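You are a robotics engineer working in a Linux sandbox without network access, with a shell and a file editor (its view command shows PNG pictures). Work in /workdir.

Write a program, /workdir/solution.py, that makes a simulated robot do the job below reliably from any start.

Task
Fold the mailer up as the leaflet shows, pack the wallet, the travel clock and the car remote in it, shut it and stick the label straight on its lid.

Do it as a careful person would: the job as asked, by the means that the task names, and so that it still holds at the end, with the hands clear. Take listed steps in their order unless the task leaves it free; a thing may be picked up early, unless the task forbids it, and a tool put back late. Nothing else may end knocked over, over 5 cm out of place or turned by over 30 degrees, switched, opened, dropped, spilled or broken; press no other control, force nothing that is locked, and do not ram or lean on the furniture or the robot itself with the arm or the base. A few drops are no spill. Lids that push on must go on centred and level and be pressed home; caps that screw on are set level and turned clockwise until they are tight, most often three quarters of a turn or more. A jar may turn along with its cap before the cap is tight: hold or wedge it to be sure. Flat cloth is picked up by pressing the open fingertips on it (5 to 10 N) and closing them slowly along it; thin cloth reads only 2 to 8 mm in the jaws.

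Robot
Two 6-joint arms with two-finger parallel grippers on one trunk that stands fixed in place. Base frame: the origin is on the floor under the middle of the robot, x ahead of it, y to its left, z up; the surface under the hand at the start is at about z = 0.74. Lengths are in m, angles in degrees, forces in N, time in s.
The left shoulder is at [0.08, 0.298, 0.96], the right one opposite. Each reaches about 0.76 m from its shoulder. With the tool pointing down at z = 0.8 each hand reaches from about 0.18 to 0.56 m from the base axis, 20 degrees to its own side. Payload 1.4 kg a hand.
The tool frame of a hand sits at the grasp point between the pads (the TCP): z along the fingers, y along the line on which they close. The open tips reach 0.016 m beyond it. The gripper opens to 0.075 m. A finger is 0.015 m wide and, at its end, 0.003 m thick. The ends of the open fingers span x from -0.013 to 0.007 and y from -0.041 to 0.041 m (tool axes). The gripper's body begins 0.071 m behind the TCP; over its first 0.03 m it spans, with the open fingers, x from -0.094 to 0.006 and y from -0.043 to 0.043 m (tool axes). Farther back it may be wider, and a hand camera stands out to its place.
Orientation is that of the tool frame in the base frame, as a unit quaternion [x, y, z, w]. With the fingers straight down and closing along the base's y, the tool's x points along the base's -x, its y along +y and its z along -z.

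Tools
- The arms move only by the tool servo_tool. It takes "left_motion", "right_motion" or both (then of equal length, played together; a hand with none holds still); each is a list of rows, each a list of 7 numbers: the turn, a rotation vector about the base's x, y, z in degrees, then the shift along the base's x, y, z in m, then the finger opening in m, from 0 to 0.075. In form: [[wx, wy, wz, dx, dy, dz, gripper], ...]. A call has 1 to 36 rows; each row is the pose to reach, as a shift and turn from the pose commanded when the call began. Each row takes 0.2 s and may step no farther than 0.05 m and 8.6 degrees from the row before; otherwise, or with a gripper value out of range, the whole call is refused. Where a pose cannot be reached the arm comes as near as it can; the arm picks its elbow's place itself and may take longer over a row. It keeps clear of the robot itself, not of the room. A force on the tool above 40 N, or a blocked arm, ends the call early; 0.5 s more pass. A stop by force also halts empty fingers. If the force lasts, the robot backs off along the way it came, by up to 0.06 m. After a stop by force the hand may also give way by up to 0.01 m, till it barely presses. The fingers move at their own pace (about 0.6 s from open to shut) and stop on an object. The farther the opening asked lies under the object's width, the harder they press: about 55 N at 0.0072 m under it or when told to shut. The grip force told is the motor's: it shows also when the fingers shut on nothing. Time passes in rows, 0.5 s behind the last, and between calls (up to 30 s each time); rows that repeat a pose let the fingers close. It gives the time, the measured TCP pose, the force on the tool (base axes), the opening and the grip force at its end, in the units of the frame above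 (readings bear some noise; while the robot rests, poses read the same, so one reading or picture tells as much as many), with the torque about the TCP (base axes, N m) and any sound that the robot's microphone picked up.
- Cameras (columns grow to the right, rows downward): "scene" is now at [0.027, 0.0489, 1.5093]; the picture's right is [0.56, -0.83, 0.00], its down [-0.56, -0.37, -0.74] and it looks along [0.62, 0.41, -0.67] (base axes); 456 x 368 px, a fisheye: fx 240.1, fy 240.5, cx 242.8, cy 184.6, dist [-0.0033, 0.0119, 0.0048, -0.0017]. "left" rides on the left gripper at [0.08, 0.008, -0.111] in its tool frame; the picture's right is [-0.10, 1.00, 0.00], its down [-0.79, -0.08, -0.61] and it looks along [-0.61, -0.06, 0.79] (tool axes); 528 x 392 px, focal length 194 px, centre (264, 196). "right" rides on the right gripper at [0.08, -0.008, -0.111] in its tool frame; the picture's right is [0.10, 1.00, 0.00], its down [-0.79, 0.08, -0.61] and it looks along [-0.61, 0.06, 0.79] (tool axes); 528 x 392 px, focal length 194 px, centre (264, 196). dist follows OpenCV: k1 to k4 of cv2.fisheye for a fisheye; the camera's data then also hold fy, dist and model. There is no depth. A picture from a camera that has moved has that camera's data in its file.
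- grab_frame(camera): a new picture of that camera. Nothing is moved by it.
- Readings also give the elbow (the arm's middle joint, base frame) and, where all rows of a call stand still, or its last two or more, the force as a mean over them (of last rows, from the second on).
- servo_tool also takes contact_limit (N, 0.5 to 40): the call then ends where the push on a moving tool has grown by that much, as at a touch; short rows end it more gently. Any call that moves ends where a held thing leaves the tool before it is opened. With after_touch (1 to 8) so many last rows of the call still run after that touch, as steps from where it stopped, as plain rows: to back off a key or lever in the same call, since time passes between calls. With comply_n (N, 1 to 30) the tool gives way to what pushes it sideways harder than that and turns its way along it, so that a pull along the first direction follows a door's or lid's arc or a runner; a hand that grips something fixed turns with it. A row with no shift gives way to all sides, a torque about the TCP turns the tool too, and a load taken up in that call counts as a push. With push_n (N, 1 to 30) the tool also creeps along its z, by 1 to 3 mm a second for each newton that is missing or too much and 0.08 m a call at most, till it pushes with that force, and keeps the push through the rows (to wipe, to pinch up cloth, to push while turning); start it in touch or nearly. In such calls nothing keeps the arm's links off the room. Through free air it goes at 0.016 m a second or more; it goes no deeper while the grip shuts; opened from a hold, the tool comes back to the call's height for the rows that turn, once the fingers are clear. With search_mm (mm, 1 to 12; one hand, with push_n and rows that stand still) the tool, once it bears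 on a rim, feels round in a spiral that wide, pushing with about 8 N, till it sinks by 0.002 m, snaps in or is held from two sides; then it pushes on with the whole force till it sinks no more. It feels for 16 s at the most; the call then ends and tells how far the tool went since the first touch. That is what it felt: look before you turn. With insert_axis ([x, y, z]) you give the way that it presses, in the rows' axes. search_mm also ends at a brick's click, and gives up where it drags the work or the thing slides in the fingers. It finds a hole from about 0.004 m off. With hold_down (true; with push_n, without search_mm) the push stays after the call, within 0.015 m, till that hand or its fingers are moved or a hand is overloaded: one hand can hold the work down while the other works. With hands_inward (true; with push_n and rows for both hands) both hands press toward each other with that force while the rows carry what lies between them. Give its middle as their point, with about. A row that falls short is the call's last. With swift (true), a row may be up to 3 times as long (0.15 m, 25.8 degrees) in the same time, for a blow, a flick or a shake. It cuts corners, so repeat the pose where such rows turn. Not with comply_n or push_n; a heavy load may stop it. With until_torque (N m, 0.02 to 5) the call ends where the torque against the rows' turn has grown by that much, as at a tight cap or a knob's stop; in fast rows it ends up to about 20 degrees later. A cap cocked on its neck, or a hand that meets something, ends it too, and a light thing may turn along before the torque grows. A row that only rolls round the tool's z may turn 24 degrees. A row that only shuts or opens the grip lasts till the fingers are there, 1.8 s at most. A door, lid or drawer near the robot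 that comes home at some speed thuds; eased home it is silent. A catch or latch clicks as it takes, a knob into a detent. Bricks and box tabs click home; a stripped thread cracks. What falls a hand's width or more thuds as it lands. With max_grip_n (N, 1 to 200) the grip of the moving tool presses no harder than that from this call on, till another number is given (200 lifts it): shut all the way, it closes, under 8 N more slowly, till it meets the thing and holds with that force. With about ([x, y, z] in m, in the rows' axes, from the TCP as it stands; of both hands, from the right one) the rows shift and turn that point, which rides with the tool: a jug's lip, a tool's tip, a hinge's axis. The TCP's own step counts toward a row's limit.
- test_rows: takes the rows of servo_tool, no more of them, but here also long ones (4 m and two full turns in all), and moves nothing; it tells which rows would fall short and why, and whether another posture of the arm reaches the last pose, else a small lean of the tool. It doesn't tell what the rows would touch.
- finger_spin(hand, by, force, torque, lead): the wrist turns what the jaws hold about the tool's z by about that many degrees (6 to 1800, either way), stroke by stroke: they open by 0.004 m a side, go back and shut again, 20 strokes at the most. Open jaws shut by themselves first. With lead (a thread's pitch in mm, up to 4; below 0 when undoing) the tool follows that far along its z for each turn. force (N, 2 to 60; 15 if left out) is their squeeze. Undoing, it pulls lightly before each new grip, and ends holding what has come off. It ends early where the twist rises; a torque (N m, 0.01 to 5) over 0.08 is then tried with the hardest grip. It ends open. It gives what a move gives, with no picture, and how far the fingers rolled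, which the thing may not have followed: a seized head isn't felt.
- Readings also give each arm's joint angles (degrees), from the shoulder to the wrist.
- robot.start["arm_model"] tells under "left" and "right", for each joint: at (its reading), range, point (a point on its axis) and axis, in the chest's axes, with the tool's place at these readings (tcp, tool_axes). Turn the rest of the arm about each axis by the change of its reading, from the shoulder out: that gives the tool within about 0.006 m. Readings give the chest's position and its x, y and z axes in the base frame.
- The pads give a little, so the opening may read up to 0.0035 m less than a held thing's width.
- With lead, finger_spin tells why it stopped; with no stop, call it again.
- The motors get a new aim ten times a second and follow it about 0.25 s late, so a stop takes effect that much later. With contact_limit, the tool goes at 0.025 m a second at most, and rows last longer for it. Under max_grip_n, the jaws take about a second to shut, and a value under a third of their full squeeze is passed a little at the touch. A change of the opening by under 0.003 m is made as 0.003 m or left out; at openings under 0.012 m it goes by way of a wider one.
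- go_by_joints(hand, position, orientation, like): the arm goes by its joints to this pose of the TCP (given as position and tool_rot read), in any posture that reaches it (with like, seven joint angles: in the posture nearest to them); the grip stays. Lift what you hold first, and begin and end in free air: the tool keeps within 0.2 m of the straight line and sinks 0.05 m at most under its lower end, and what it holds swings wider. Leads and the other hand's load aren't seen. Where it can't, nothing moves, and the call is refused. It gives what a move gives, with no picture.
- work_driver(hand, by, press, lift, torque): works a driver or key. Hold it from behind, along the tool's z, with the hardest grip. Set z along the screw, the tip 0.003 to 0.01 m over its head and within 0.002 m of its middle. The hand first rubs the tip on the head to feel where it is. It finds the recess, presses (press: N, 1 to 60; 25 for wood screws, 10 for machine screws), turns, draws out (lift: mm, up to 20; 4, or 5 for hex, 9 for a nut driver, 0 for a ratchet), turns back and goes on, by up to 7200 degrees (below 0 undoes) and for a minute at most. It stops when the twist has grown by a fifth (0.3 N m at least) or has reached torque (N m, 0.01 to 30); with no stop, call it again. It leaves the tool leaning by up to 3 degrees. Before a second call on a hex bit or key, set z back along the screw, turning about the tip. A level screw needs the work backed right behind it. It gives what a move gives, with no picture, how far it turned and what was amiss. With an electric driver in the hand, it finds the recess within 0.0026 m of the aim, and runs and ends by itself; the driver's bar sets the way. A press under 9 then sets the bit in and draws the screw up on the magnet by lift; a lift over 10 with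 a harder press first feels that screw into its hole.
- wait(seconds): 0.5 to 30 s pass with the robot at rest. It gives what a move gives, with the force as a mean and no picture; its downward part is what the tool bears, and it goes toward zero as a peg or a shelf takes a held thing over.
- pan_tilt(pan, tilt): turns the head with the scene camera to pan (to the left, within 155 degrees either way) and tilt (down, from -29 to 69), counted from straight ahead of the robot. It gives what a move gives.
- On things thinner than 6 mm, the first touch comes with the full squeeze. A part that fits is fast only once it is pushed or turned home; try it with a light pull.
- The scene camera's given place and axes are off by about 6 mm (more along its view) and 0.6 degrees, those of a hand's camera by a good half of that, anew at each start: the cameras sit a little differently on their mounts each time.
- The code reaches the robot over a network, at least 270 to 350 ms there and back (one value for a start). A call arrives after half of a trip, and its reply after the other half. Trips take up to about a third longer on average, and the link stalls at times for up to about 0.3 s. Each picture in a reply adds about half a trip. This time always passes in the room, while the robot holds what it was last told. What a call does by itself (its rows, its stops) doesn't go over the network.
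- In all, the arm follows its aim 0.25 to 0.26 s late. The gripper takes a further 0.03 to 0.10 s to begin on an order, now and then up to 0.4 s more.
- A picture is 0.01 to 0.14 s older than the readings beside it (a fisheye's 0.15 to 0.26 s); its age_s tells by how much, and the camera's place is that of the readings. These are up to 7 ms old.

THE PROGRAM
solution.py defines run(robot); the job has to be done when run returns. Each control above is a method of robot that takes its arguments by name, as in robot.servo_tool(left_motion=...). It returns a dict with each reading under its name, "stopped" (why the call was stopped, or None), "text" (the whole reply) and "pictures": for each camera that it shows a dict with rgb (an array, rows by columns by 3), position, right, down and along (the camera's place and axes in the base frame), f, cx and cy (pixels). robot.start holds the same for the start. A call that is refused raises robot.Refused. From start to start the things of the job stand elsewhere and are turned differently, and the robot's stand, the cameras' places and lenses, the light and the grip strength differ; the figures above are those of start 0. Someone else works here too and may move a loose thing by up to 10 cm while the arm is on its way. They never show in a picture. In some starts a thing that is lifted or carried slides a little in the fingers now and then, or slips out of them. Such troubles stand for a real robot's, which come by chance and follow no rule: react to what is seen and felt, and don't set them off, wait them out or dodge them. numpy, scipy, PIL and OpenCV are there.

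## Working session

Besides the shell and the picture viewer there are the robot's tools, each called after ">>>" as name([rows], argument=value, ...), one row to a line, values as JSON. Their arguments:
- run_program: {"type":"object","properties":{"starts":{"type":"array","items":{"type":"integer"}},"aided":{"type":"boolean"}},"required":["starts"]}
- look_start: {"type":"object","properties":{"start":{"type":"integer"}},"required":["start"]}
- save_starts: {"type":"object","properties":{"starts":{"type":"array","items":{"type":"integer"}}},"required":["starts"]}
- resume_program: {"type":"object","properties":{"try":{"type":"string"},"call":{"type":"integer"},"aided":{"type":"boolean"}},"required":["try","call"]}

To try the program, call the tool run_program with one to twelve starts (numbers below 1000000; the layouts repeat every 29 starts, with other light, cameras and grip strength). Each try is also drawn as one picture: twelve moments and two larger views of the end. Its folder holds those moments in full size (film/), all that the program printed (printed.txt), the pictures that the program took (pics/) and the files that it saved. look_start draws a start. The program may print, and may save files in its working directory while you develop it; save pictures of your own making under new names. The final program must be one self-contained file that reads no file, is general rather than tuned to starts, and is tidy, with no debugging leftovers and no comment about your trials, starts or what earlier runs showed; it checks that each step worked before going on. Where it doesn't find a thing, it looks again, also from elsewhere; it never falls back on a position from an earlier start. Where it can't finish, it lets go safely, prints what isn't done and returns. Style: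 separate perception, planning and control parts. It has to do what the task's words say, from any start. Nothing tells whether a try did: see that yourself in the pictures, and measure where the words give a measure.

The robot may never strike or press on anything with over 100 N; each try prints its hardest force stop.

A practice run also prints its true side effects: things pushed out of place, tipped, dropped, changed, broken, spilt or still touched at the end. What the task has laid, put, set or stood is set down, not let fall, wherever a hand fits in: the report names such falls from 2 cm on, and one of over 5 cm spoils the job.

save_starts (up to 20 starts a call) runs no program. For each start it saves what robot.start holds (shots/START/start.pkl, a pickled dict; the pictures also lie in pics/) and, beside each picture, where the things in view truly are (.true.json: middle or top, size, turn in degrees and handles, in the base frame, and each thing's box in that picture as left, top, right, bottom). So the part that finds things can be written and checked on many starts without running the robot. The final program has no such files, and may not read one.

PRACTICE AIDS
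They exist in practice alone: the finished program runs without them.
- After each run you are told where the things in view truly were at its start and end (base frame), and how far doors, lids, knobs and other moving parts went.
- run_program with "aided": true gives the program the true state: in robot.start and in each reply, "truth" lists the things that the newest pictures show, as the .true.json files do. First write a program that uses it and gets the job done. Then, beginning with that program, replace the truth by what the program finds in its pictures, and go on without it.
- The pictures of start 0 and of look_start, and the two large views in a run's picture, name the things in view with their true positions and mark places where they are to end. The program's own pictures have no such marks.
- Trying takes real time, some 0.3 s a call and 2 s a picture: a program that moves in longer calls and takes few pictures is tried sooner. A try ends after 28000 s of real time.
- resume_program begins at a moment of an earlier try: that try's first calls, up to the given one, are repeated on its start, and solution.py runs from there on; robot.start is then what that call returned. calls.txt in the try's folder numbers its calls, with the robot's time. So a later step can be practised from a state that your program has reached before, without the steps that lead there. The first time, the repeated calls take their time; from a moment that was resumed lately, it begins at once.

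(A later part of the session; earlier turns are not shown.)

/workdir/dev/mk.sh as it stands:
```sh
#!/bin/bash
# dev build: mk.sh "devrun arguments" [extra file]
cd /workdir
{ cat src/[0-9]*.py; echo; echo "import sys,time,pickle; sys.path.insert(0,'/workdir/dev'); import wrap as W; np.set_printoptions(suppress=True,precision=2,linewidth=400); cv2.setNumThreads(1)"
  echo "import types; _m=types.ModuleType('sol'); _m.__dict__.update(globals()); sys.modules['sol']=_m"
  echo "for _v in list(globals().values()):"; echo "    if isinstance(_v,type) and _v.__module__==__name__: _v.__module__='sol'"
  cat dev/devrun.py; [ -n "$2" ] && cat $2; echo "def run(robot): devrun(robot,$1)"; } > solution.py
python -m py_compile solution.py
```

```bash
cd /workdir; cat runs/123_start7/dev.txt | cut -c1-170 | grep -v trim | head -50
```

```text
161   435 == 5 raise the long walls
170   474 look ['back'] [366. 173. -81.] moved [-1. -2.  0.] true ri=72 li=54 | est ba=80 li=7 fr=36 | err [0.9 2.3 0.3]  sh 0.80 0.2s 
182   511 look ['front'] [372. 175. -82.] moved [ 5. -0. -1.] true ri=72 li=54 | est ba=79 li=7 fr=85 | err [-0.3  2.1 -0. ]  sh 0.80 0.1s 
187   522 look [] [370. 176. -82.] moved [-2. -1.  0.] true ri=52 li=54 | est ba=80 li=7 fr=84 | err [-0.9  1.3  0.4]  sh 0.90 0.1s 
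187   522 == 6 build the right side
195   545 look [] [370. 176. -82.] moved [ 1. -1. -0.] true ri=52 li=54 | est ba=80 li=7 fr=84 | err [-0.9  0.5  0.4]  sh 0.89 0.1s 
204   571 look [] [369. 134. -81.] moved [ 4. -1.  1.] true ri=52 li=6 fr=90 ba=79 | est li=54 | err [-1.2  0.6  0.1]  sh 0.77 0.1s 
209   580 look [] [369. 133. -81.] moved [ 1. -2. -0.] true ri=52 li=53 | est ba=77 li=7 fr=84 | err [-0.7  2.2 -0.1]  sh 0.88 0.1s 
214   590 look [] [367. 133. -81.] moved [-1. -2.  0.] true ri=52 li=9 ba=90 | est li=54 fr=85 | err [-0.4  0.5  0.4]  sh 0.79 0.1s 
225   620 look ['right back ear'] [367. 133. -81.] moved [ 0. -1. -0.] true ri=52 rbe=86 li=10 ba=89 | est li=52 fr=85 | err [ 0.7 -1.   0.2]  sh 0.82 0.1s 
230   628 look [] [365. 133. -81.] moved [-3.  1. -0.] true ri=52 rbe=86 li=53 | est ba=80 li=7 fr=85 | err [0.9 1.  0.2]  sh 0.90 0.1s 
236   640 look [] [366. 132. -81.] moved [ 0. -2. -0.] true ri=52 li=6 fr=90 ba=80 | est li=52 rbe=85 | err [-0.1 -1.2  0.3]  sh 0.82 0.1s 
247   670 look ['right front ear'] [366. 132. -81.] moved [ 0.  1. -0.] true ri=52 rfe=85 li=6 fr=90 ba=80 | est li=52 rbe=84 | err [-0.4 -0.6  0.4]  sh 0.84 0.1s 
254   691 look ['right outer'] [366. 132. -81.] moved [ 0.  1. -0.] true ri=50 rfe=85 li=6 fr=90 ba=79 | est ro=28 li=51 rbe=85 | err [ 0.1 -1.1  0.3]  sh 0.81 0.1s 
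257   712    STOP stopped in row 33 (right hand): the held thing left the tool; the commanded pose is now the measured one
264   738    NOTE heard click
264   738    press right 30 9.4 F28 i89.2 b85.5 1
272   755 look [] [368. 133. -81.] moved [ 2.  2. -0.] true li=53 | est li=4 fr=88 ba=87 | err [-0.3  1.2 -0. ]  sh 0.78 0.1s 
272   755 == 7 build the left side
280   777 look [] [368. 133. -81.] moved [ 0. -1.  0.] true li=53 | est li=3 fr=87 ba=88 | err [-1.2  0.5 -0.1]  sh 0.75 0.1s 
289   804 look [] [380.  -2. -98.] moved [ 0.  3. -0.] true li=53 li=5 fr=90 ba=88 | est  | err [-1.6  0.3 -0.2]  sh 0.77 0.1s 
298   832 look ['left back ear'] [380.  -3. -98.] moved [ 2. -1.  0.] true li=53 lbe=85 li=5 fr=89 ba=90 | est  | err [1.5 2.7 0.3]  sh 0.81 0.1s 
309   862 look ['left front ear'] [381.  -5. -99.] moved [-0. -5. -1.] true li=53 li=5 lfe=79 fr=89 ba=90 | est lbe=89 | err [1.5 3.2 0.6]  sh 0.80 0.2s 
318   898 look ['left outer'] [381.  -5. -99.] moved [-2. -3. -1.] true li=49 lfe=82 fr=89 ba=88 | est lo=29 lbe=89 | err [1.7 3.5 0.6] lfe=-4 sh 0.80 0.2s 
321   918    STOP stopped in row 28 (left hand): the held thing left the tool; the commanded pose is now the measured one
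323   922    STOP stopped in row 6 (left hand): the held thing left the tool; the commanded pose is now the measured one
326   929    STOP stopped in row 6 (left hand): the held thing left the tool; the commanded pose is now the measured one
328   936    NOTE heard click
328   936    press left 30 9.4 F29 i89.0 b89.0 2
337   956 look [] [383.  -5. -98.] moved [ 0. -4.  0.] true  | est fr=88 ba=88 | err [ 0.5  1.9 -0.4]  sh 0.72 0.1s 
337   956 > back_off
340   956 end ri=89 rt=90 ro=90 rfe=89 rbe=89 lt=91 rw=0 lo=90 lbe=89 lw=1 [147.8 140.9  75. ] 45 tilt 0 [0.815, 0.816]
342   968 END OK
```

```bash
cd /workdir; dev/mk.sh "aid=False,patience=6"; df -h /workdir | tail -1; du -sh runs
```

```text
/dev/vda        252G  8.2G   73G  11% /
6.6G	runs
```

>>> run_program(starts=[7,15,21,23,25,26,28,34,35,37,47], aided=true)

```text
start 7: the program ran to its end; ended at 1534 s after 525 calls; force stops 0; side effects: none; picture: runs/124_start7/film.png
truly, at the start (base frame, m): mailer middle [0.26, 0.121, 0.741], turned -111.0 degrees; wallet middle [0.243, 0.495, 0.748], turned 13.0 degrees; mailer inside top [0.264, 0.119, 0.743], turned -111.0 degrees; travel clock middle [0.438, 0.455, 0.748], turned -3.0 degrees; car remote middle [0.379, -0.253, 0.748], turned 9.0 degrees; label middle [0.514, -0.169, 0.815], turned -53.0 degrees; mailer left outer wall middle [0.309, 0.246, 0.741], turned to -0.0 degrees (shut 90.0, open 0.0); mailer left wall top middle [0.323, 0.282, 0.741], turned to -0.0 degrees (shut 90.0, open 0.0); mailer left front ear middle [0.225, 0.259, 0.741], turned to -0.0 degrees (shut 90.0, open 0.0); mailer left inner wall middle [0.336, 0.317, 0.741], turned to -0.0 degrees (shut 90.0, open 0.0); mailer left back ear middle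 [0.38, 0.199, 0.741], turned to 0.0 degrees (shut 90.0, open 0.0); mailer front wall middle [0.181, 0.151, 0.741], turned to -0.0 degrees (shut 90.0, open 0.0); mailer back wall middle [0.339, 0.09, 0.741], turned to -0.0 degrees (shut 90.0, open 0.0); mailer left lid wing middle [0.456, 0.166, 0.741], turned to 0.0 degrees (shut 90.0, open 0.0); mailer lid middle [0.416, 0.06, 0.741], turned to -0.0 degrees (shut 90.0, open 0.0); mailer right front ear middle [0.14, 0.042, 0.741], turned to -0.0 degrees (shut 90.0, open 0.0)
truly, at the end (base frame, m): label middle [0.429, -0.002, 0.812], turned -87.0 degrees
truly, parts that move: mailer left outer wall turns from 90 (shut) to 0 (open) degrees: -0 at the start, -0.6 to 90.4 on the way, 89.6 at the end; mailer left wall top turns from 90 (shut) to 0 (open) degrees: -0 at the start, -0 to 90.7 on the way, 90.3 at the end; mailer left front ear turns from 90 (shut) to 0 (open) degrees: -0 at the start, -16.4 to 133 on the way, 89.4 at the end; mailer left inner wall turns from 90 (shut) to 0 (open) degrees: -0 at the start, -0 to 133.7 on the way, 89.1 at the end; mailer left back ear turns from 90 (shut) to 0 (open) degrees: 0 at the start, -1.3 to 148.1 on the way, 89.4 at the end; mailer front wall turns from 90 (shut) to 0 (open) degrees: -0 at the start, -0 to 144 on the way, 89.3 at the end; mailer back wall turns from 90 (shut) to 0 (open) degrees: -0 at the start, -0 to 91.1 on the way, 91.1 at the end; mailer left lid wing turns from 90 (shut) to 0 (open) degrees: 0 at the start, -1 to 159.2 on the way, 89.2 at the end
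The label is on the lid, turned by 0 degrees.
OK 1534

start 15: the program ran to its end; ended at 260 s after 125 calls; force stops 0; side effects: none; picture: runs/124_start15/film.png
truly, at the start (base frame, m): mailer middle [0.346, 0.007, 0.741], turned -93.0 degrees; wallet middle [0.241, 0.212, 0.748], turned -102.0 degrees; mailer inside top [0.35, 0.007, 0.743], turned -93.0 degrees; travel clock middle [0.315, 0.443, 0.748], turned -124.0 degrees; car remote middle [0.22, -0.339, 0.748], turned 77.0 degrees; label middle [0.51, -0.266, 0.815], turned -85.0 degrees; mailer right outer wall middle [0.34, -0.127, 0.741], turned to -0.0 degrees (shut 90.0, open 0.0); mailer right wall top middle [0.338, -0.166, 0.741], turned to -0.0 degrees (shut 90.0, open 0.0); mailer right front ear middle [0.258, -0.105, 0.741], turned to -0.0 degrees (shut 90.0, open 0.0); mailer right inner wall middle [0.336, -0.204, 0.741], turned to -0.0 degrees (shut 90.0, open 0.0); mailer right back ear middle [0.423, -0.114, 0.741], turned to 0.0 degrees (shut 90.0, open 0.0); mailer left front ear middle [0.269, 0.127, 0.741], turned to -0.0 degrees (shut 90.0, open 0.0); mailer left outer wall middle [0.353, 0.141, 0.741], turned to -0.0 degrees (shut 90.0, open 0.0); mailer left wall top middle [0.355, 0.179, 0.741], turned to -0.0 degrees (shut 90.0, open 0.0); mailer front wall middle [0.262, 0.011, 0.741], turned to 0.0 degrees (shut 90.0, open 0.0); mailer left inner wall middle [0.357, 0.217, 0.741], turned to -0.0 degrees (shut 90.0, open 0.0)
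truly, at the end (base frame, m): mailer middle [0.346, 0.007, 0.741], turned -93.0 degrees; wallet middle [0.22, 0.246, 0.748], turned -108.0 degrees; mailer inside top [0.35, 0.007, 0.743], turned -93.0 degrees; travel clock middle [0.315, 0.443, 0.748], turned -124.0 degrees; car remote middle [0.22, -0.339, 0.748], turned 77.0 degrees; label middle [0.51, -0.266, 0.815], turned -85.0 degrees; mailer left inner wall middle [0.357, 0.217, 0.741], turned to -0.0 degrees (shut 90.0, open 0.0); mailer right inner wall middle [0.336, -0.204, 0.741], turned to -0.0 degrees (shut 90.0, open 0.0); mailer left wall top middle [0.355, 0.179, 0.741], turned to -0.0 degrees (shut 90.0, open 0.0)
truly, parts that move: mailer right outer wall turns from 90 (shut) to 0 (open) degrees: -0 at the start, -0 to -0 on the way, -0 at the end; mailer right wall top turns from 90 (shut) to 0 (open) degrees: -0 at the start, -0 to -0 on the way, -0 at the end; mailer right front ear turns from 90 (shut) to 0 (open) degrees: -0 at the start, -0 to -0 on the way, -0 at the end; mailer right inner wall turns from 90 (shut) to 0 (open) degrees: -0 at the start, -0 to -0 on the way, -0 at the end; mailer right back ear turns from 90 (shut) to 0 (open) degrees: 0 at the start, 0 to 0 on the way, 0 at the end; mailer left front ear turns from 90 (shut) to 0 (open) degrees: -0 at the start, -0 to -0 on the way, -0 at the end; mailer left outer wall turns from 90 (shut) to 0 (open) degrees: -0 at the start, -0 to -0 on the way, -0 at the end; mailer left wall top turns from 90 (shut) to 0 (open) degrees: -0 at the start, -0 to -0 on the way, -0 at the end
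FAIL lay the blank straight: RuntimeError('too many interruptions') 260

start 21: the program ran to its end; ended at 1376 s after 479 calls; force stops 0; side effects: none; picture: runs/124_start21/film.png
truly, at the start (base frame, m): mailer middle [0.467, 0.098, 0.741], turned -88.0 degrees; wallet middle [0.315, 0.351, 0.748], turned 119.0 degrees; mailer inside top [0.471, 0.098, 0.743], turned -88.0 degrees; travel clock middle [0.507, 0.482, 0.748], turned 170.0 degrees; car remote middle [0.388, -0.239, 0.748], turned 50.0 degrees; label middle [0.574, -0.328, 0.815], turned -94.0 degrees; mailer right front ear middle [0.388, -0.021, 0.741], turned to -0.0 degrees (shut 90.0, open 0.0); mailer left front ear middle [0.38, 0.212, 0.741], turned to -0.0 degrees (shut 90.0, open 0.0); mailer front wall middle [0.382, 0.095, 0.741], turned to 0.0 degrees (shut 90.0, open 0.0); mailer left outer wall middle [0.462, 0.232, 0.741], turned to -0.0 degrees (shut 90.0, open 0.0); mailer right wall top middle [0.473, -0.074, 0.741], turned to -0.0 degrees (shut 90.0, open 0.0); mailer right outer wall middle [0.471, -0.036, 0.741], turned to -0.0 degrees (shut 90.0, open 0.0); mailer left wall top middle [0.46, 0.271, 0.741], turned to -0.0 degrees (shut 90.0, open 0.0); mailer right inner wall middle [0.474, -0.112, 0.741], turned to -0.0 degrees (shut 90.0, open 0.0); mailer left inner wall middle [0.459, 0.309, 0.741], turned to -0.0 degrees (shut 90.0, open 0.0); mailer left back ear middle [0.545, 0.218, 0.741], turned to 0.0 degrees (shut 90.0, open 0.0)
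truly, at the end (base frame, m): label middle [0.413, -0.027, 0.812], turned -87.0 degrees
truly, parts that move: mailer right front ear turns from 90 (shut) to 0 (open) degrees: -0 at the start, -13 to 154.6 on the way, 89.4 at the end; mailer left front ear turns from 90 (shut) to 0 (open) degrees: -0 at the start, -13 to 139.2 on the way, 89.4 at the end; mailer front wall turns from 90 (shut) to 0 (open) degrees: 0 at the start, 0 to 142.7 on the way, 89.3 at the end; mailer left outer wall turns from 90 (shut) to 0 (open) degrees: -0 at the start, -1.9 to 90.4 on the way, 89.6 at the end; mailer right wall top turns from 90 (shut) to 0 (open) degrees: -0 at the start, -0.4 to 90.4 on the way, 90 at the end; mailer right outer wall turns from 90 (shut) to 0 (open) degrees: -0 at the start, -1.6 to 90.3 on the way, 89.6 at the end; mailer left wall top turns from 90 (shut) to 0 (open) degrees: -0 at the start, -0 to 90.3 on the way, 89.9 at the end; mailer right inner wall turns from 90 (shut) to 0 (open) degrees: -0 at the start, -0 to 125.1 on the way, 89.4 at the end
The label is on the lid, turned by -1 degrees.
OK 1376

start 23: the program ran to its end; ended at 1529 s after 574 calls; force stops 1, the hardest at 40 N; side effects: none; picture: runs/124_start23/film.png
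truly, at the start (base frame, m): mailer middle [0.382, 0.198, 0.741], turned -90.0 degrees; wallet middle [0.332, 0.569, 0.748], turned 2.0 degrees; mailer inside top [0.386, 0.198, 0.743], turned -90.0 degrees; travel clock middle [0.485, 0.479, 0.748], turned 43.0 degrees; car remote middle [0.245, -0.163, 0.748], turned 33.0 degrees; label middle [0.469, -0.274, 0.815], turned -67.0 degrees; mailer right front ear middle [0.299, 0.082, 0.741], turned to -0.0 degrees (shut 90.0, open 0.0); mailer right wall top middle [0.382, 0.026, 0.741], turned to -0.0 degrees (shut 90.0, open 0.0); mailer right inner wall middle [0.382, -0.012, 0.741], turned to -0.0 degrees (shut 90.0, open 0.0); mailer right outer wall middle [0.382, 0.064, 0.741], turned to -0.0 degrees (shut 90.0, open 0.0); mailer left front ear middle [0.3, 0.315, 0.741], turned to -0.0 degrees (shut 90.0, open 0.0); mailer front wall middle [0.298, 0.199, 0.741], turned to 0.0 degrees (shut 90.0, open 0.0); mailer left outer wall middle [0.383, 0.332, 0.741], turned to -0.0 degrees (shut 90.0, open 0.0); mailer right back ear middle [0.465, 0.082, 0.741], turned to 0.0 degrees (shut 90.0, open 0.0); mailer left wall top middle [0.383, 0.371, 0.741], turned to -0.0 degrees (shut 90.0, open 0.0); mailer left inner wall middle [0.383, 0.409, 0.741], turned to -0.0 degrees (shut 90.0, open 0.0)
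truly, at the end (base frame, m): mailer middle [0.427, 0.038, 0.741], turned -89.0 degrees; wallet middle [0.332, 0.569, 0.748], turned 2.0 degrees; mailer inside top [0.431, 0.038, 0.743], turned -89.0 degrees; travel clock middle [0.485, 0.479, 0.748], turned 43.0 degrees; car remote middle [0.245, -0.163, 0.748], turned 33.0 degrees; label middle [0.469, -0.274, 0.815], turned -67.0 degrees
truly, parts that move: mailer right front ear turns from 90 (shut) to 0 (open) degrees: -0 at the start, -14.2 to 153.8 on the way, 89.4 at the end; mailer right wall top turns from 90 (shut) to 0 (open) degrees: -0 at the start, -0.5 to 90 on the way, 89.7 at the end; mailer right inner wall turns from 90 (shut) to 0 (open) degrees: -0 at the start, -0 to 123.9 on the way, 89.7 at the end; mailer right outer wall turns from 90 (shut) to 0 (open) degrees: -0 at the start, -0.8 to 90.3 on the way, 89.6 at the end; mailer left front ear turns from 90 (shut) to 0 (open) degrees: -0 at the start, -14.2 to 137.9 on the way, 89.4 at the end; mailer front wall turns from 90 (shut) to 0 (open) degrees: 0 at the start, 0 to 143.3 on the way, 90.6 at the end; mailer left outer wall turns from 90 (shut) to 0 (open) degrees: -0 at the start, -1.7 to 90.4 on the way, 89.6 at the end; mailer right back ear turns from 90 (shut) to 0 (open) degrees: 0 at the start, -5.2 to 158.5 on the way, 89.4 at the end
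FAIL pack the remote: RuntimeError('too many interruptions') 1527

start 25: the program ran to its end; ended at 1439 s after 493 calls; force stops 0; side effects: none; picture: runs/124_start25/film.png
truly, at the start (base frame, m): mailer middle [0.497, 0.1, 0.741], turned -3.0 degrees; wallet middle [0.357, 0.412, 0.748], turned 67.0 degrees; mailer inside top [0.497, 0.104, 0.743], turned -3.0 degrees; travel clock middle [0.502, 0.56, 0.748], turned -80.0 degrees; car remote middle [0.456, -0.109, 0.748], turned 41.0 degrees; label middle [0.455, -0.386, 0.815], turned -92.0 degrees; mailer left back ear middle [0.384, 0.189, 0.741], turned to 0.0 degrees (shut 90.0, open 0.0); mailer left lid wing middle [0.392, 0.272, 0.741], turned to 0.0 degrees (shut 90.0, open 0.0); mailer left wall top middle [0.324, 0.108, 0.741], turned to -0.0 degrees (shut 90.0, open 0.0); mailer left inner wall middle [0.286, 0.11, 0.741], turned to -0.0 degrees (shut 90.0, open 0.0); mailer left outer wall middle [0.363, 0.107, 0.741], turned to -0.0 degrees (shut 90.0, open 0.0); label feeder middle [0.503, -0.387, 0.777], turned -92.0 degrees; mailer back wall middle [0.501, 0.185, 0.741], turned to -0.0 degrees (shut 90.0, open 0.0); mailer lid middle [0.504, 0.268, 0.741], turned to -0.0 degrees (shut 90.0, open 0.0); mailer left front ear middle [0.377, 0.023, 0.741], turned to -0.0 degrees (shut 90.0, open 0.0); mailer tuck flap middle [0.508, 0.347, 0.741], turned to -0.0 degrees (shut 90.0, open 0.0)
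truly, at the end (base frame, m): label middle [0.414, -0.023, 0.812], turned -87.0 degrees; label feeder middle [0.503, -0.387, 0.777], turned -92.0 degrees
truly, parts that move: mailer left back ear turns from 90 (shut) to 0 (open) degrees: 0 at the start, -1.3 to 152.3 on the way, 89.4 at the end; mailer left lid wing turns from 90 (shut) to 0 (open) degrees: 0 at the start, -0.8 to 155.7 on the way, 89.2 at the end; mailer left wall top turns from 90 (shut) to 0 (open) degrees: -0 at the start, -0 to 90 on the way, 89.6 at the end; mailer left inner wall turns from 90 (shut) to 0 (open) degrees: -0 at the start, -0 to 125.9 on the way, 89.8 at the end; mailer left outer wall turns from 90 (shut) to 0 (open) degrees: -0 at the start, -0.6 to 90.4 on the way, 89.6 at the end; mailer back wall turns from 90 (shut) to 0 (open) degrees: -0 at the start, -0 to 91.1 on the way, 91.1 at the end; mailer lid turns from 90 (shut) to 0 (open) degrees: -0 at the start, -1.7 to 91.5 on the way, 91.4 at the end; mailer left front ear turns from 90 (shut) to 0 (open) degrees: -0 at the start, -14.1 to 137.1 on the way, 89.4 at the end
The label is on the lid, turned by 1 degrees.
OK 1439

start 26: the program ran to its end; ended at 1474 s after 506 calls; force stops 0; side effects: none; picture: runs/124_start26/film.png
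truly, at the start (base frame, m): mailer middle [0.457, 0.09, 0.741], turned -136.0 degrees; wallet middle [0.366, 0.34, 0.748], turned 91.0 degrees; mailer inside top [0.46, 0.087, 0.743], turned -136.0 degrees; travel clock middle [0.459, 0.412, 0.748], turned -40.0 degrees; car remote middle [0.384, -0.2, 0.748], turned -41.0 degrees; mailer right inner wall middle [0.307, -0.058, 0.741], turned to -0.0 degrees (shut 90.0, open 0.0); mailer right wall top middle [0.334, -0.031, 0.741], turned to -0.0 degrees (shut 90.0, open 0.0); mailer front wall middle [0.398, 0.15, 0.741], turned to 0.0 degrees (shut 90.0, open 0.0); mailer right outer wall middle [0.362, -0.004, 0.741], turned to -0.0 degrees (shut 90.0, open 0.0); mailer left front ear middle [0.483, 0.23, 0.741], turned to -0.0 degrees (shut 90.0, open 0.0); mailer right back ear middle [0.432, -0.051, 0.741], turned to 0.0 degrees (shut 90.0, open 0.0); mailer right front ear middle [0.316, 0.067, 0.741], turned to -0.0 degrees (shut 90.0, open 0.0); mailer right lid wing middle [0.493, -0.108, 0.741], turned to 0.0 degrees (shut 90.0, open 0.0); mailer left outer wall middle [0.553, 0.183, 0.741], turned to -0.0 degrees (shut 90.0, open 0.0); mailer left wall top middle [0.581, 0.211, 0.741], turned to -0.0 degrees (shut 90.0, open 0.0); mailer left inner wall middle [0.608, 0.237, 0.741], turned to -0.0 degrees (shut 90.0, open 0.0)
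truly, at the end (base frame, m): label middle [0.42, -0.002, 0.812], turned -86.0 degrees
truly, parts that move: mailer right inner wall turns from 90 (shut) to 0 (open) degrees: -0 at the start, -0 to 129.5 on the way, 89.8 at the end; mailer right wall top turns from 90 (shut) to 0 (open) degrees: -0 at the start, -0.8 to 90.2 on the way, 89.6 at the end; mailer front wall turns from 90 (shut) to 0 (open) degrees: 0 at the start, 0 to 141.4 on the way, 89.3 at the end; mailer right outer wall turns from 90 (shut) to 0 (open) degrees: -0 at the start, -0.1 to 90.3 on the way, 89.6 at the end; mailer left front ear turns from 90 (shut) to 0 (open) degrees: -0 at the start, -10.3 to 152.8 on the way, 89.4 at the end; mailer right back ear turns from 90 (shut) to 0 (open) degrees: 0 at the start, -5.6 to 158.2 on the way, 89.4 at the end; mailer right front ear turns from 90 (shut) to 0 (open) degrees: -0 at the start, -10.3 to 154.9 on the way, 89.4 at the end; mailer right lid wing turns from 90 (shut) to 0 (open) degrees: 0 at the start, 0 to 154.9 on the way, 89.2 at the end
The label is on the lid, turned by -0 degrees.
OK 1474

start 28: the program ran to its end; ended at 1506 s after 511 calls; force stops 0; side effects: none; picture: runs/124_start28/film.png
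truly, at the start (base frame, m): mailer middle [0.339, 0.063, 0.741], turned -127.0 degrees; wallet middle [0.56, 0.194, 0.748], turned -97.0 degrees; mailer inside top [0.342, 0.061, 0.743], turned -127.0 degrees; travel clock middle [0.407, 0.375, 0.748], turned 45.0 degrees; car remote middle [0.401, -0.26, 0.748], turned -104.0 degrees; label middle [0.542, -0.422, 0.815], turned -120.0 degrees; mailer right back ear middle [0.336, -0.08, 0.741], turned to 0.0 degrees (shut 90.0, open 0.0); mailer right outer wall middle [0.259, -0.044, 0.741], turned to -0.0 degrees (shut 90.0, open 0.0); mailer right wall top middle [0.236, -0.075, 0.741], turned to -0.0 degrees (shut 90.0, open 0.0); mailer right lid wing middle [0.405, -0.127, 0.741], turned to 0.0 degrees (shut 90.0, open 0.0); mailer right inner wall middle [0.213, -0.106, 0.741], turned to -0.0 degrees (shut 90.0, open 0.0); mailer back wall middle [0.407, 0.013, 0.741], turned to -0.0 degrees (shut 90.0, open 0.0); mailer right front ear middle [0.203, 0.019, 0.741], turned to -0.0 degrees (shut 90.0, open 0.0); mailer lid middle [0.473, -0.037, 0.741], turned to -0.0 degrees (shut 90.0, open 0.0); mailer front wall middle [0.271, 0.113, 0.741], turned to 0.0 degrees (shut 90.0, open 0.0); mailer left front ear middle [0.342, 0.206, 0.741], turned to -0.0 degrees (shut 90.0, open 0.0)
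truly, at the end (base frame, m): label middle [0.415, 0.0, 0.812], turned -86.0 degrees
truly, parts that move: mailer right back ear turns from 90 (shut) to 0 (open) degrees: 0 at the start, -6.1 to 156.1 on the way, 89.4 at the end; mailer right outer wall turns from 90 (shut) to 0 (open) degrees: -0 at the start, -0.7 to 90.3 on the way, 89.6 at the end; mailer right wall top turns from 90 (shut) to 0 (open) degrees: -0 at the start, -0 to 90.1 on the way, 89.7 at the end; mailer right lid wing turns from 90 (shut) to 0 (open) degrees: 0 at the start, 0 to 155.9 on the way, 89.2 at the end; mailer right inner wall turns from 90 (shut) to 0 (open) degrees: -0 at the start, -0 to 125.3 on the way, 89.8 at the end; mailer back wall turns from 90 (shut) to 0 (open) degrees: -0 at the start, -0 to 91.1 on the way, 91.1 at the end; mailer right front ear turns from 90 (shut) to 0 (open) degrees: -0 at the start, -10.1 to 155.5 on the way, 89.4 at the end; mailer lid turns from 90 (shut) to 0 (open) degrees: -0 at the start, -1.5 to 91.5 on the way, 91.4 at the end
The label is on the lid, turned by -1 degrees.
OK 1505

start 34: the program ran to its end; ended at 1442 s after 485 calls; force stops 0; side effects: none; picture: runs/124_start34/film.png
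truly, at the start (base frame, m): mailer middle [0.322, 0.004, 0.741], turned -100.0 degrees; wallet middle [0.362, 0.359, 0.748], turned 103.0 degrees; mailer inside top [0.326, 0.003, 0.743], turned -100.0 degrees; travel clock middle [0.497, 0.348, 0.748], turned -82.0 degrees; car remote middle [0.568, -0.24, 0.748], turned 64.0 degrees; label middle [0.393, -0.44, 0.815], turned -80.0 degrees; mailer left outer wall middle [0.346, 0.136, 0.741], turned to -0.0 degrees (shut 90.0, open 0.0); mailer left front ear middle [0.261, 0.134, 0.741], turned to -0.0 degrees (shut 90.0, open 0.0); mailer left wall top middle [0.353, 0.174, 0.741], turned to -0.0 degrees (shut 90.0, open 0.0); mailer left inner wall middle [0.36, 0.212, 0.741], turned to -0.0 degrees (shut 90.0, open 0.0); mailer left back ear middle [0.425, 0.104, 0.741], turned to 0.0 degrees (shut 90.0, open 0.0); mailer front wall middle [0.239, 0.019, 0.741], turned to -0.0 degrees (shut 90.0, open 0.0); mailer back wall middle [0.406, -0.011, 0.741], turned to -0.0 degrees (shut 90.0, open 0.0); mailer right wall top middle [0.291, -0.166, 0.741], turned to -0.0 degrees (shut 90.0, open 0.0); mailer right outer wall middle [0.298, -0.128, 0.741], turned to -0.0 degrees (shut 90.0, open 0.0); mailer right inner wall middle [0.284, -0.203, 0.741], turned to -0.0 degrees (shut 90.0, open 0.0)
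truly, at the end (base frame, m): label middle [0.434, -0.049, 0.812], turned -86.0 degrees; label feeder middle [0.44, -0.432, 0.777], turned -80.0 degrees
truly, parts that move: mailer left outer wall turns from 90 (shut) to 0 (open) degrees: -0 at the start, -0.9 to 90.4 on the way, 89.6 at the end; mailer left front ear turns from 90 (shut) to 0 (open) degrees: -0 at the start, -14 to 151.2 on the way, 89.4 at the end; mailer left wall top turns from 90 (shut) to 0 (open) degrees: -0 at the start, -0 to 89.4 on the way, 89 at the end; mailer left inner wall turns from 90 (shut) to 0 (open) degrees: -0 at the start, -0 to 128.3 on the way, 90.4 at the end; mailer left back ear turns from 90 (shut) to 0 (open) degrees: 0 at the start, -1.3 to 151.1 on the way, 89.4 at the end; mailer front wall turns from 90 (shut) to 0 (open) degrees: -0 at the start, -0 to 143.2 on the way, 89.3 at the end; mailer back wall turns from 90 (shut) to 0 (open) degrees: -0 at the start, -0 to 91.1 on the way, 91.1 at the end; mailer right wall top turns from 90 (shut) to 0 (open) degrees: -0 at the start, -0.4 to 90.3 on the way, 89.7 at the end
The label is on the lid, turned by -0 degrees.
OK 1442

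start 35: the program ran to its end; ended at 1558 s after 534 calls; force stops 0; side effects: none; picture: runs/124_start35/film.png
truly, at the start (base frame, m): mailer middle [0.422, 0.165, 0.741], turned 79.0 degrees; wallet middle [0.366, 0.442, 0.748], turned -65.0 degrees; mailer inside top [0.418, 0.166, 0.743], turned 79.0 degrees; travel clock middle [0.527, 0.546, 0.748], turned 0.0 degrees; car remote middle [0.346, -0.231, 0.748], turned -124.0 degrees; label middle [0.58, -0.202, 0.815], turned -108.0 degrees; mailer right back ear middle [0.364, 0.296, 0.741], turned to 0.0 degrees (shut 90.0, open 0.0); mailer right lid wing middle [0.281, 0.308, 0.741], turned to 0.0 degrees (shut 90.0, open 0.0); mailer left back ear middle [0.318, 0.067, 0.741], turned to 0.0 degrees (shut 90.0, open 0.0); mailer left inner wall middle [0.38, -0.042, 0.741], turned to -0.0 degrees (shut 90.0, open 0.0); mailer right outer wall middle [0.448, 0.296, 0.741], turned to -0.0 degrees (shut 90.0, open 0.0); mailer left wall top middle [0.388, -0.005, 0.741], turned to -0.0 degrees (shut 90.0, open 0.0); mailer left lid wing middle [0.237, 0.087, 0.741], turned to 0.0 degrees (shut 90.0, open 0.0); mailer right wall top middle [0.456, 0.334, 0.741], turned to -0.0 degrees (shut 90.0, open 0.0); mailer back wall middle [0.339, 0.182, 0.741], turned to -0.0 degrees (shut 90.0, open 0.0); mailer left outer wall middle [0.395, 0.034, 0.741], turned to -0.0 degrees (shut 90.0, open 0.0)
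truly, at the end (base frame, m): label middle [0.422, 0.015, 0.812], turned -86.0 degrees
truly, parts that move: mailer right back ear turns from 90 (shut) to 0 (open) degrees: 0 at the start, -6.3 to 159.6 on the way, 89.4 at the end; mailer right lid wing turns from 90 (shut) to 0 (open) degrees: 0 at the start, 0 to 155 on the way, 89.2 at the end; mailer left back ear turns from 90 (shut) to 0 (open) degrees: 0 at the start, -1.3 to 148.7 on the way, 89.4 at the end; mailer left inner wall turns from 90 (shut) to 0 (open) degrees: -0 at the start, -0 to 133.3 on the way, 89.6 at the end; mailer right outer wall turns from 90 (shut) to 0 (open) degrees: -0 at the start, -0.2 to 90.3 on the way, 89.6 at the end; mailer left wall top turns from 90 (shut) to 0 (open) degrees: -0 at the start, -0 to 90.3 on the way, 89.9 at the end; mailer left lid wing turns from 90 (shut) to 0 (open) degrees: 0 at the start, -0.6 to 156.2 on the way, 89.2 at the end; mailer right wall top turns from 90 (shut) to 0 (open) degrees: -0 at the start, -0.6 to 90.4 on the way, 89.8 at the end
The label is on the lid, turned by 0 degrees.
OK 1558

start 37: the program ran to its end; ended at 1470 s after 500 calls; force stops 0; side effects: none; picture: runs/124_start37/film.png
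truly, at the start (base frame, m): mailer middle [0.549, 0.127, 0.741], turned 106.0 degrees; wallet middle [0.487, 0.422, 0.748], turned 128.0 degrees; mailer inside top [0.545, 0.126, 0.743], turned 106.0 degrees; travel clock middle [0.615, 0.419, 0.748], turned -116.0 degrees; car remote middle [0.494, -0.431, 0.748], turned -71.0 degrees; label middle [0.647, -0.343, 0.815], turned -76.0 degrees; mailer right lid wing middle [0.357, 0.188, 0.741], turned to 0.0 degrees (shut 90.0, open 0.0); mailer right back ear middle [0.436, 0.215, 0.741], turned to 0.0 degrees (shut 90.0, open 0.0); mailer right wall top middle [0.5, 0.293, 0.741], turned to -0.0 degrees (shut 90.0, open 0.0); mailer right outer wall middle [0.511, 0.255, 0.741], turned to -0.0 degrees (shut 90.0, open 0.0); mailer right inner wall middle [0.489, 0.329, 0.741], turned to -0.0 degrees (shut 90.0, open 0.0); mailer lid middle [0.388, 0.079, 0.741], turned to -0.0 degrees (shut 90.0, open 0.0); mailer back wall middle [0.467, 0.103, 0.741], turned to -0.0 degrees (shut 90.0, open 0.0); mailer tuck flap middle [0.312, 0.057, 0.741], turned to -0.0 degrees (shut 90.0, open 0.0); mailer right front ear middle [0.595, 0.262, 0.741], turned to -0.0 degrees (shut 90.0, open 0.0); mailer front wall middle [0.629, 0.15, 0.741], turned to 0.0 degrees (shut 90.0, open 0.0)
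truly, at the end (base frame, m): label middle [0.431, 0.002, 0.812], turned -85.0 degrees
truly, parts that move: mailer right lid wing turns from 90 (shut) to 0 (open) degrees: 0 at the start, 0 to 154.2 on the way, 89.2 at the end; mailer right back ear turns from 90 (shut) to 0 (open) degrees: 0 at the start, -5.3 to 156.2 on the way, 89.4 at the end; mailer right wall top turns from 90 (shut) to 0 (open) degrees: -0 at the start, -0.7 to 89.9 on the way, 89.5 at the end; mailer right outer wall turns from 90 (shut) to 0 (open) degrees: -0 at the start, -0.1 to 90.3 on the way, 89.6 at the end; mailer right inner wall turns from 90 (shut) to 0 (open) degrees: -0 at the start, -0 to 126.9 on the way, 89.9 at the end; mailer lid turns from 90 (shut) to 0 (open) degrees: -0 at the start, -1.5 to 91.5 on the way, 91.4 at the end; mailer back wall turns from 90 (shut) to 0 (open) degrees: -0 at the start, -0 to 91.6 on the way, 91.1 at the end; mailer tuck flap turns from 90 (shut) to 0 (open) degrees: -0 at the start, -1.3 to 142.9 on the way, 88.2 at the end
The label is on the lid, turned by 0 degrees.
OK 1470

start 47: the program ran to its end; ended at 1496 s after 525 calls; force stops 0; side effects: none; picture: runs/124_start47/film.png
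truly, at the start (base frame, m): mailer middle [0.213, 0.166, 0.741], turned -82.0 degrees; wallet middle [0.336, 0.557, 0.748], turned -147.0 degrees; mailer inside top [0.217, 0.167, 0.743], turned -82.0 degrees; travel clock middle [0.358, 0.432, 0.748], turned 148.0 degrees; car remote middle [0.237, -0.195, 0.748], turned 115.0 degrees; label middle [0.378, -0.28, 0.815], turned -89.0 degrees; label feeder middle [0.426, -0.28, 0.777], turned -89.0 degrees; mailer left back ear middle [0.279, 0.293, 0.741], turned to 0.0 degrees (shut 90.0, open 0.0); mailer left outer wall middle [0.194, 0.299, 0.741], turned to -0.0 degrees (shut 90.0, open 0.0); mailer left wall top middle [0.189, 0.338, 0.741], turned to -0.0 degrees (shut 90.0, open 0.0); mailer left lid wing middle [0.362, 0.302, 0.741], turned to 0.0 degrees (shut 90.0, open 0.0); mailer left inner wall middle [0.183, 0.375, 0.741], turned to -0.0 degrees (shut 90.0, open 0.0); mailer back wall middle [0.297, 0.178, 0.741], turned to -0.0 degrees (shut 90.0, open 0.0); mailer lid middle [0.379, 0.19, 0.741], turned to -0.0 degrees (shut 90.0, open 0.0); mailer front wall middle [0.13, 0.155, 0.741], turned to -0.0 degrees (shut 90.0, open 0.0); mailer tuck flap middle [0.457, 0.201, 0.741], turned to -0.0 degrees (shut 90.0, open 0.0)
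truly, at the end (base frame, m): label middle [0.411, -0.009, 0.812], turned -88.0 degrees; label feeder middle [0.426, -0.28, 0.777], turned -89.0 degrees
truly, parts that move: mailer left back ear turns from 90 (shut) to 0 (open) degrees: 0 at the start, -1.3 to 150.3 on the way, 89.4 at the end; mailer left outer wall turns from 90 (shut) to 0 (open) degrees: -0 at the start, -0.2 to 90.4 on the way, 89.6 at the end; mailer left wall top turns from 90 (shut) to 0 (open) degrees: -0 at the start, -0 to 89.9 on the way, 89.5 at the end; mailer left lid wing turns from 90 (shut) to 0 (open) degrees: 0 at the start, -0.1 to 157.1 on the way, 89.2 at the end; mailer left inner wall turns from 90 (shut) to 0 (open) degrees: -0 at the start, -0 to 134.1 on the way, 89.9 at the end; mailer back wall turns from 90 (shut) to 0 (open) degrees: -0 at the start, -0 to 91.1 on the way, 91.1 at the end; mailer lid turns from 90 (shut) to 0 (open) degrees: -0 at the start, -1.5 to 91.5 on the way, 91.3 at the end; mailer front wall turns from 90 (shut) to 0 (open) degrees: -0 at the start, -0 to 142.9 on the way, 89.3 at the end
The label is on the lid, turned by -1 degrees.
OK 1495
```

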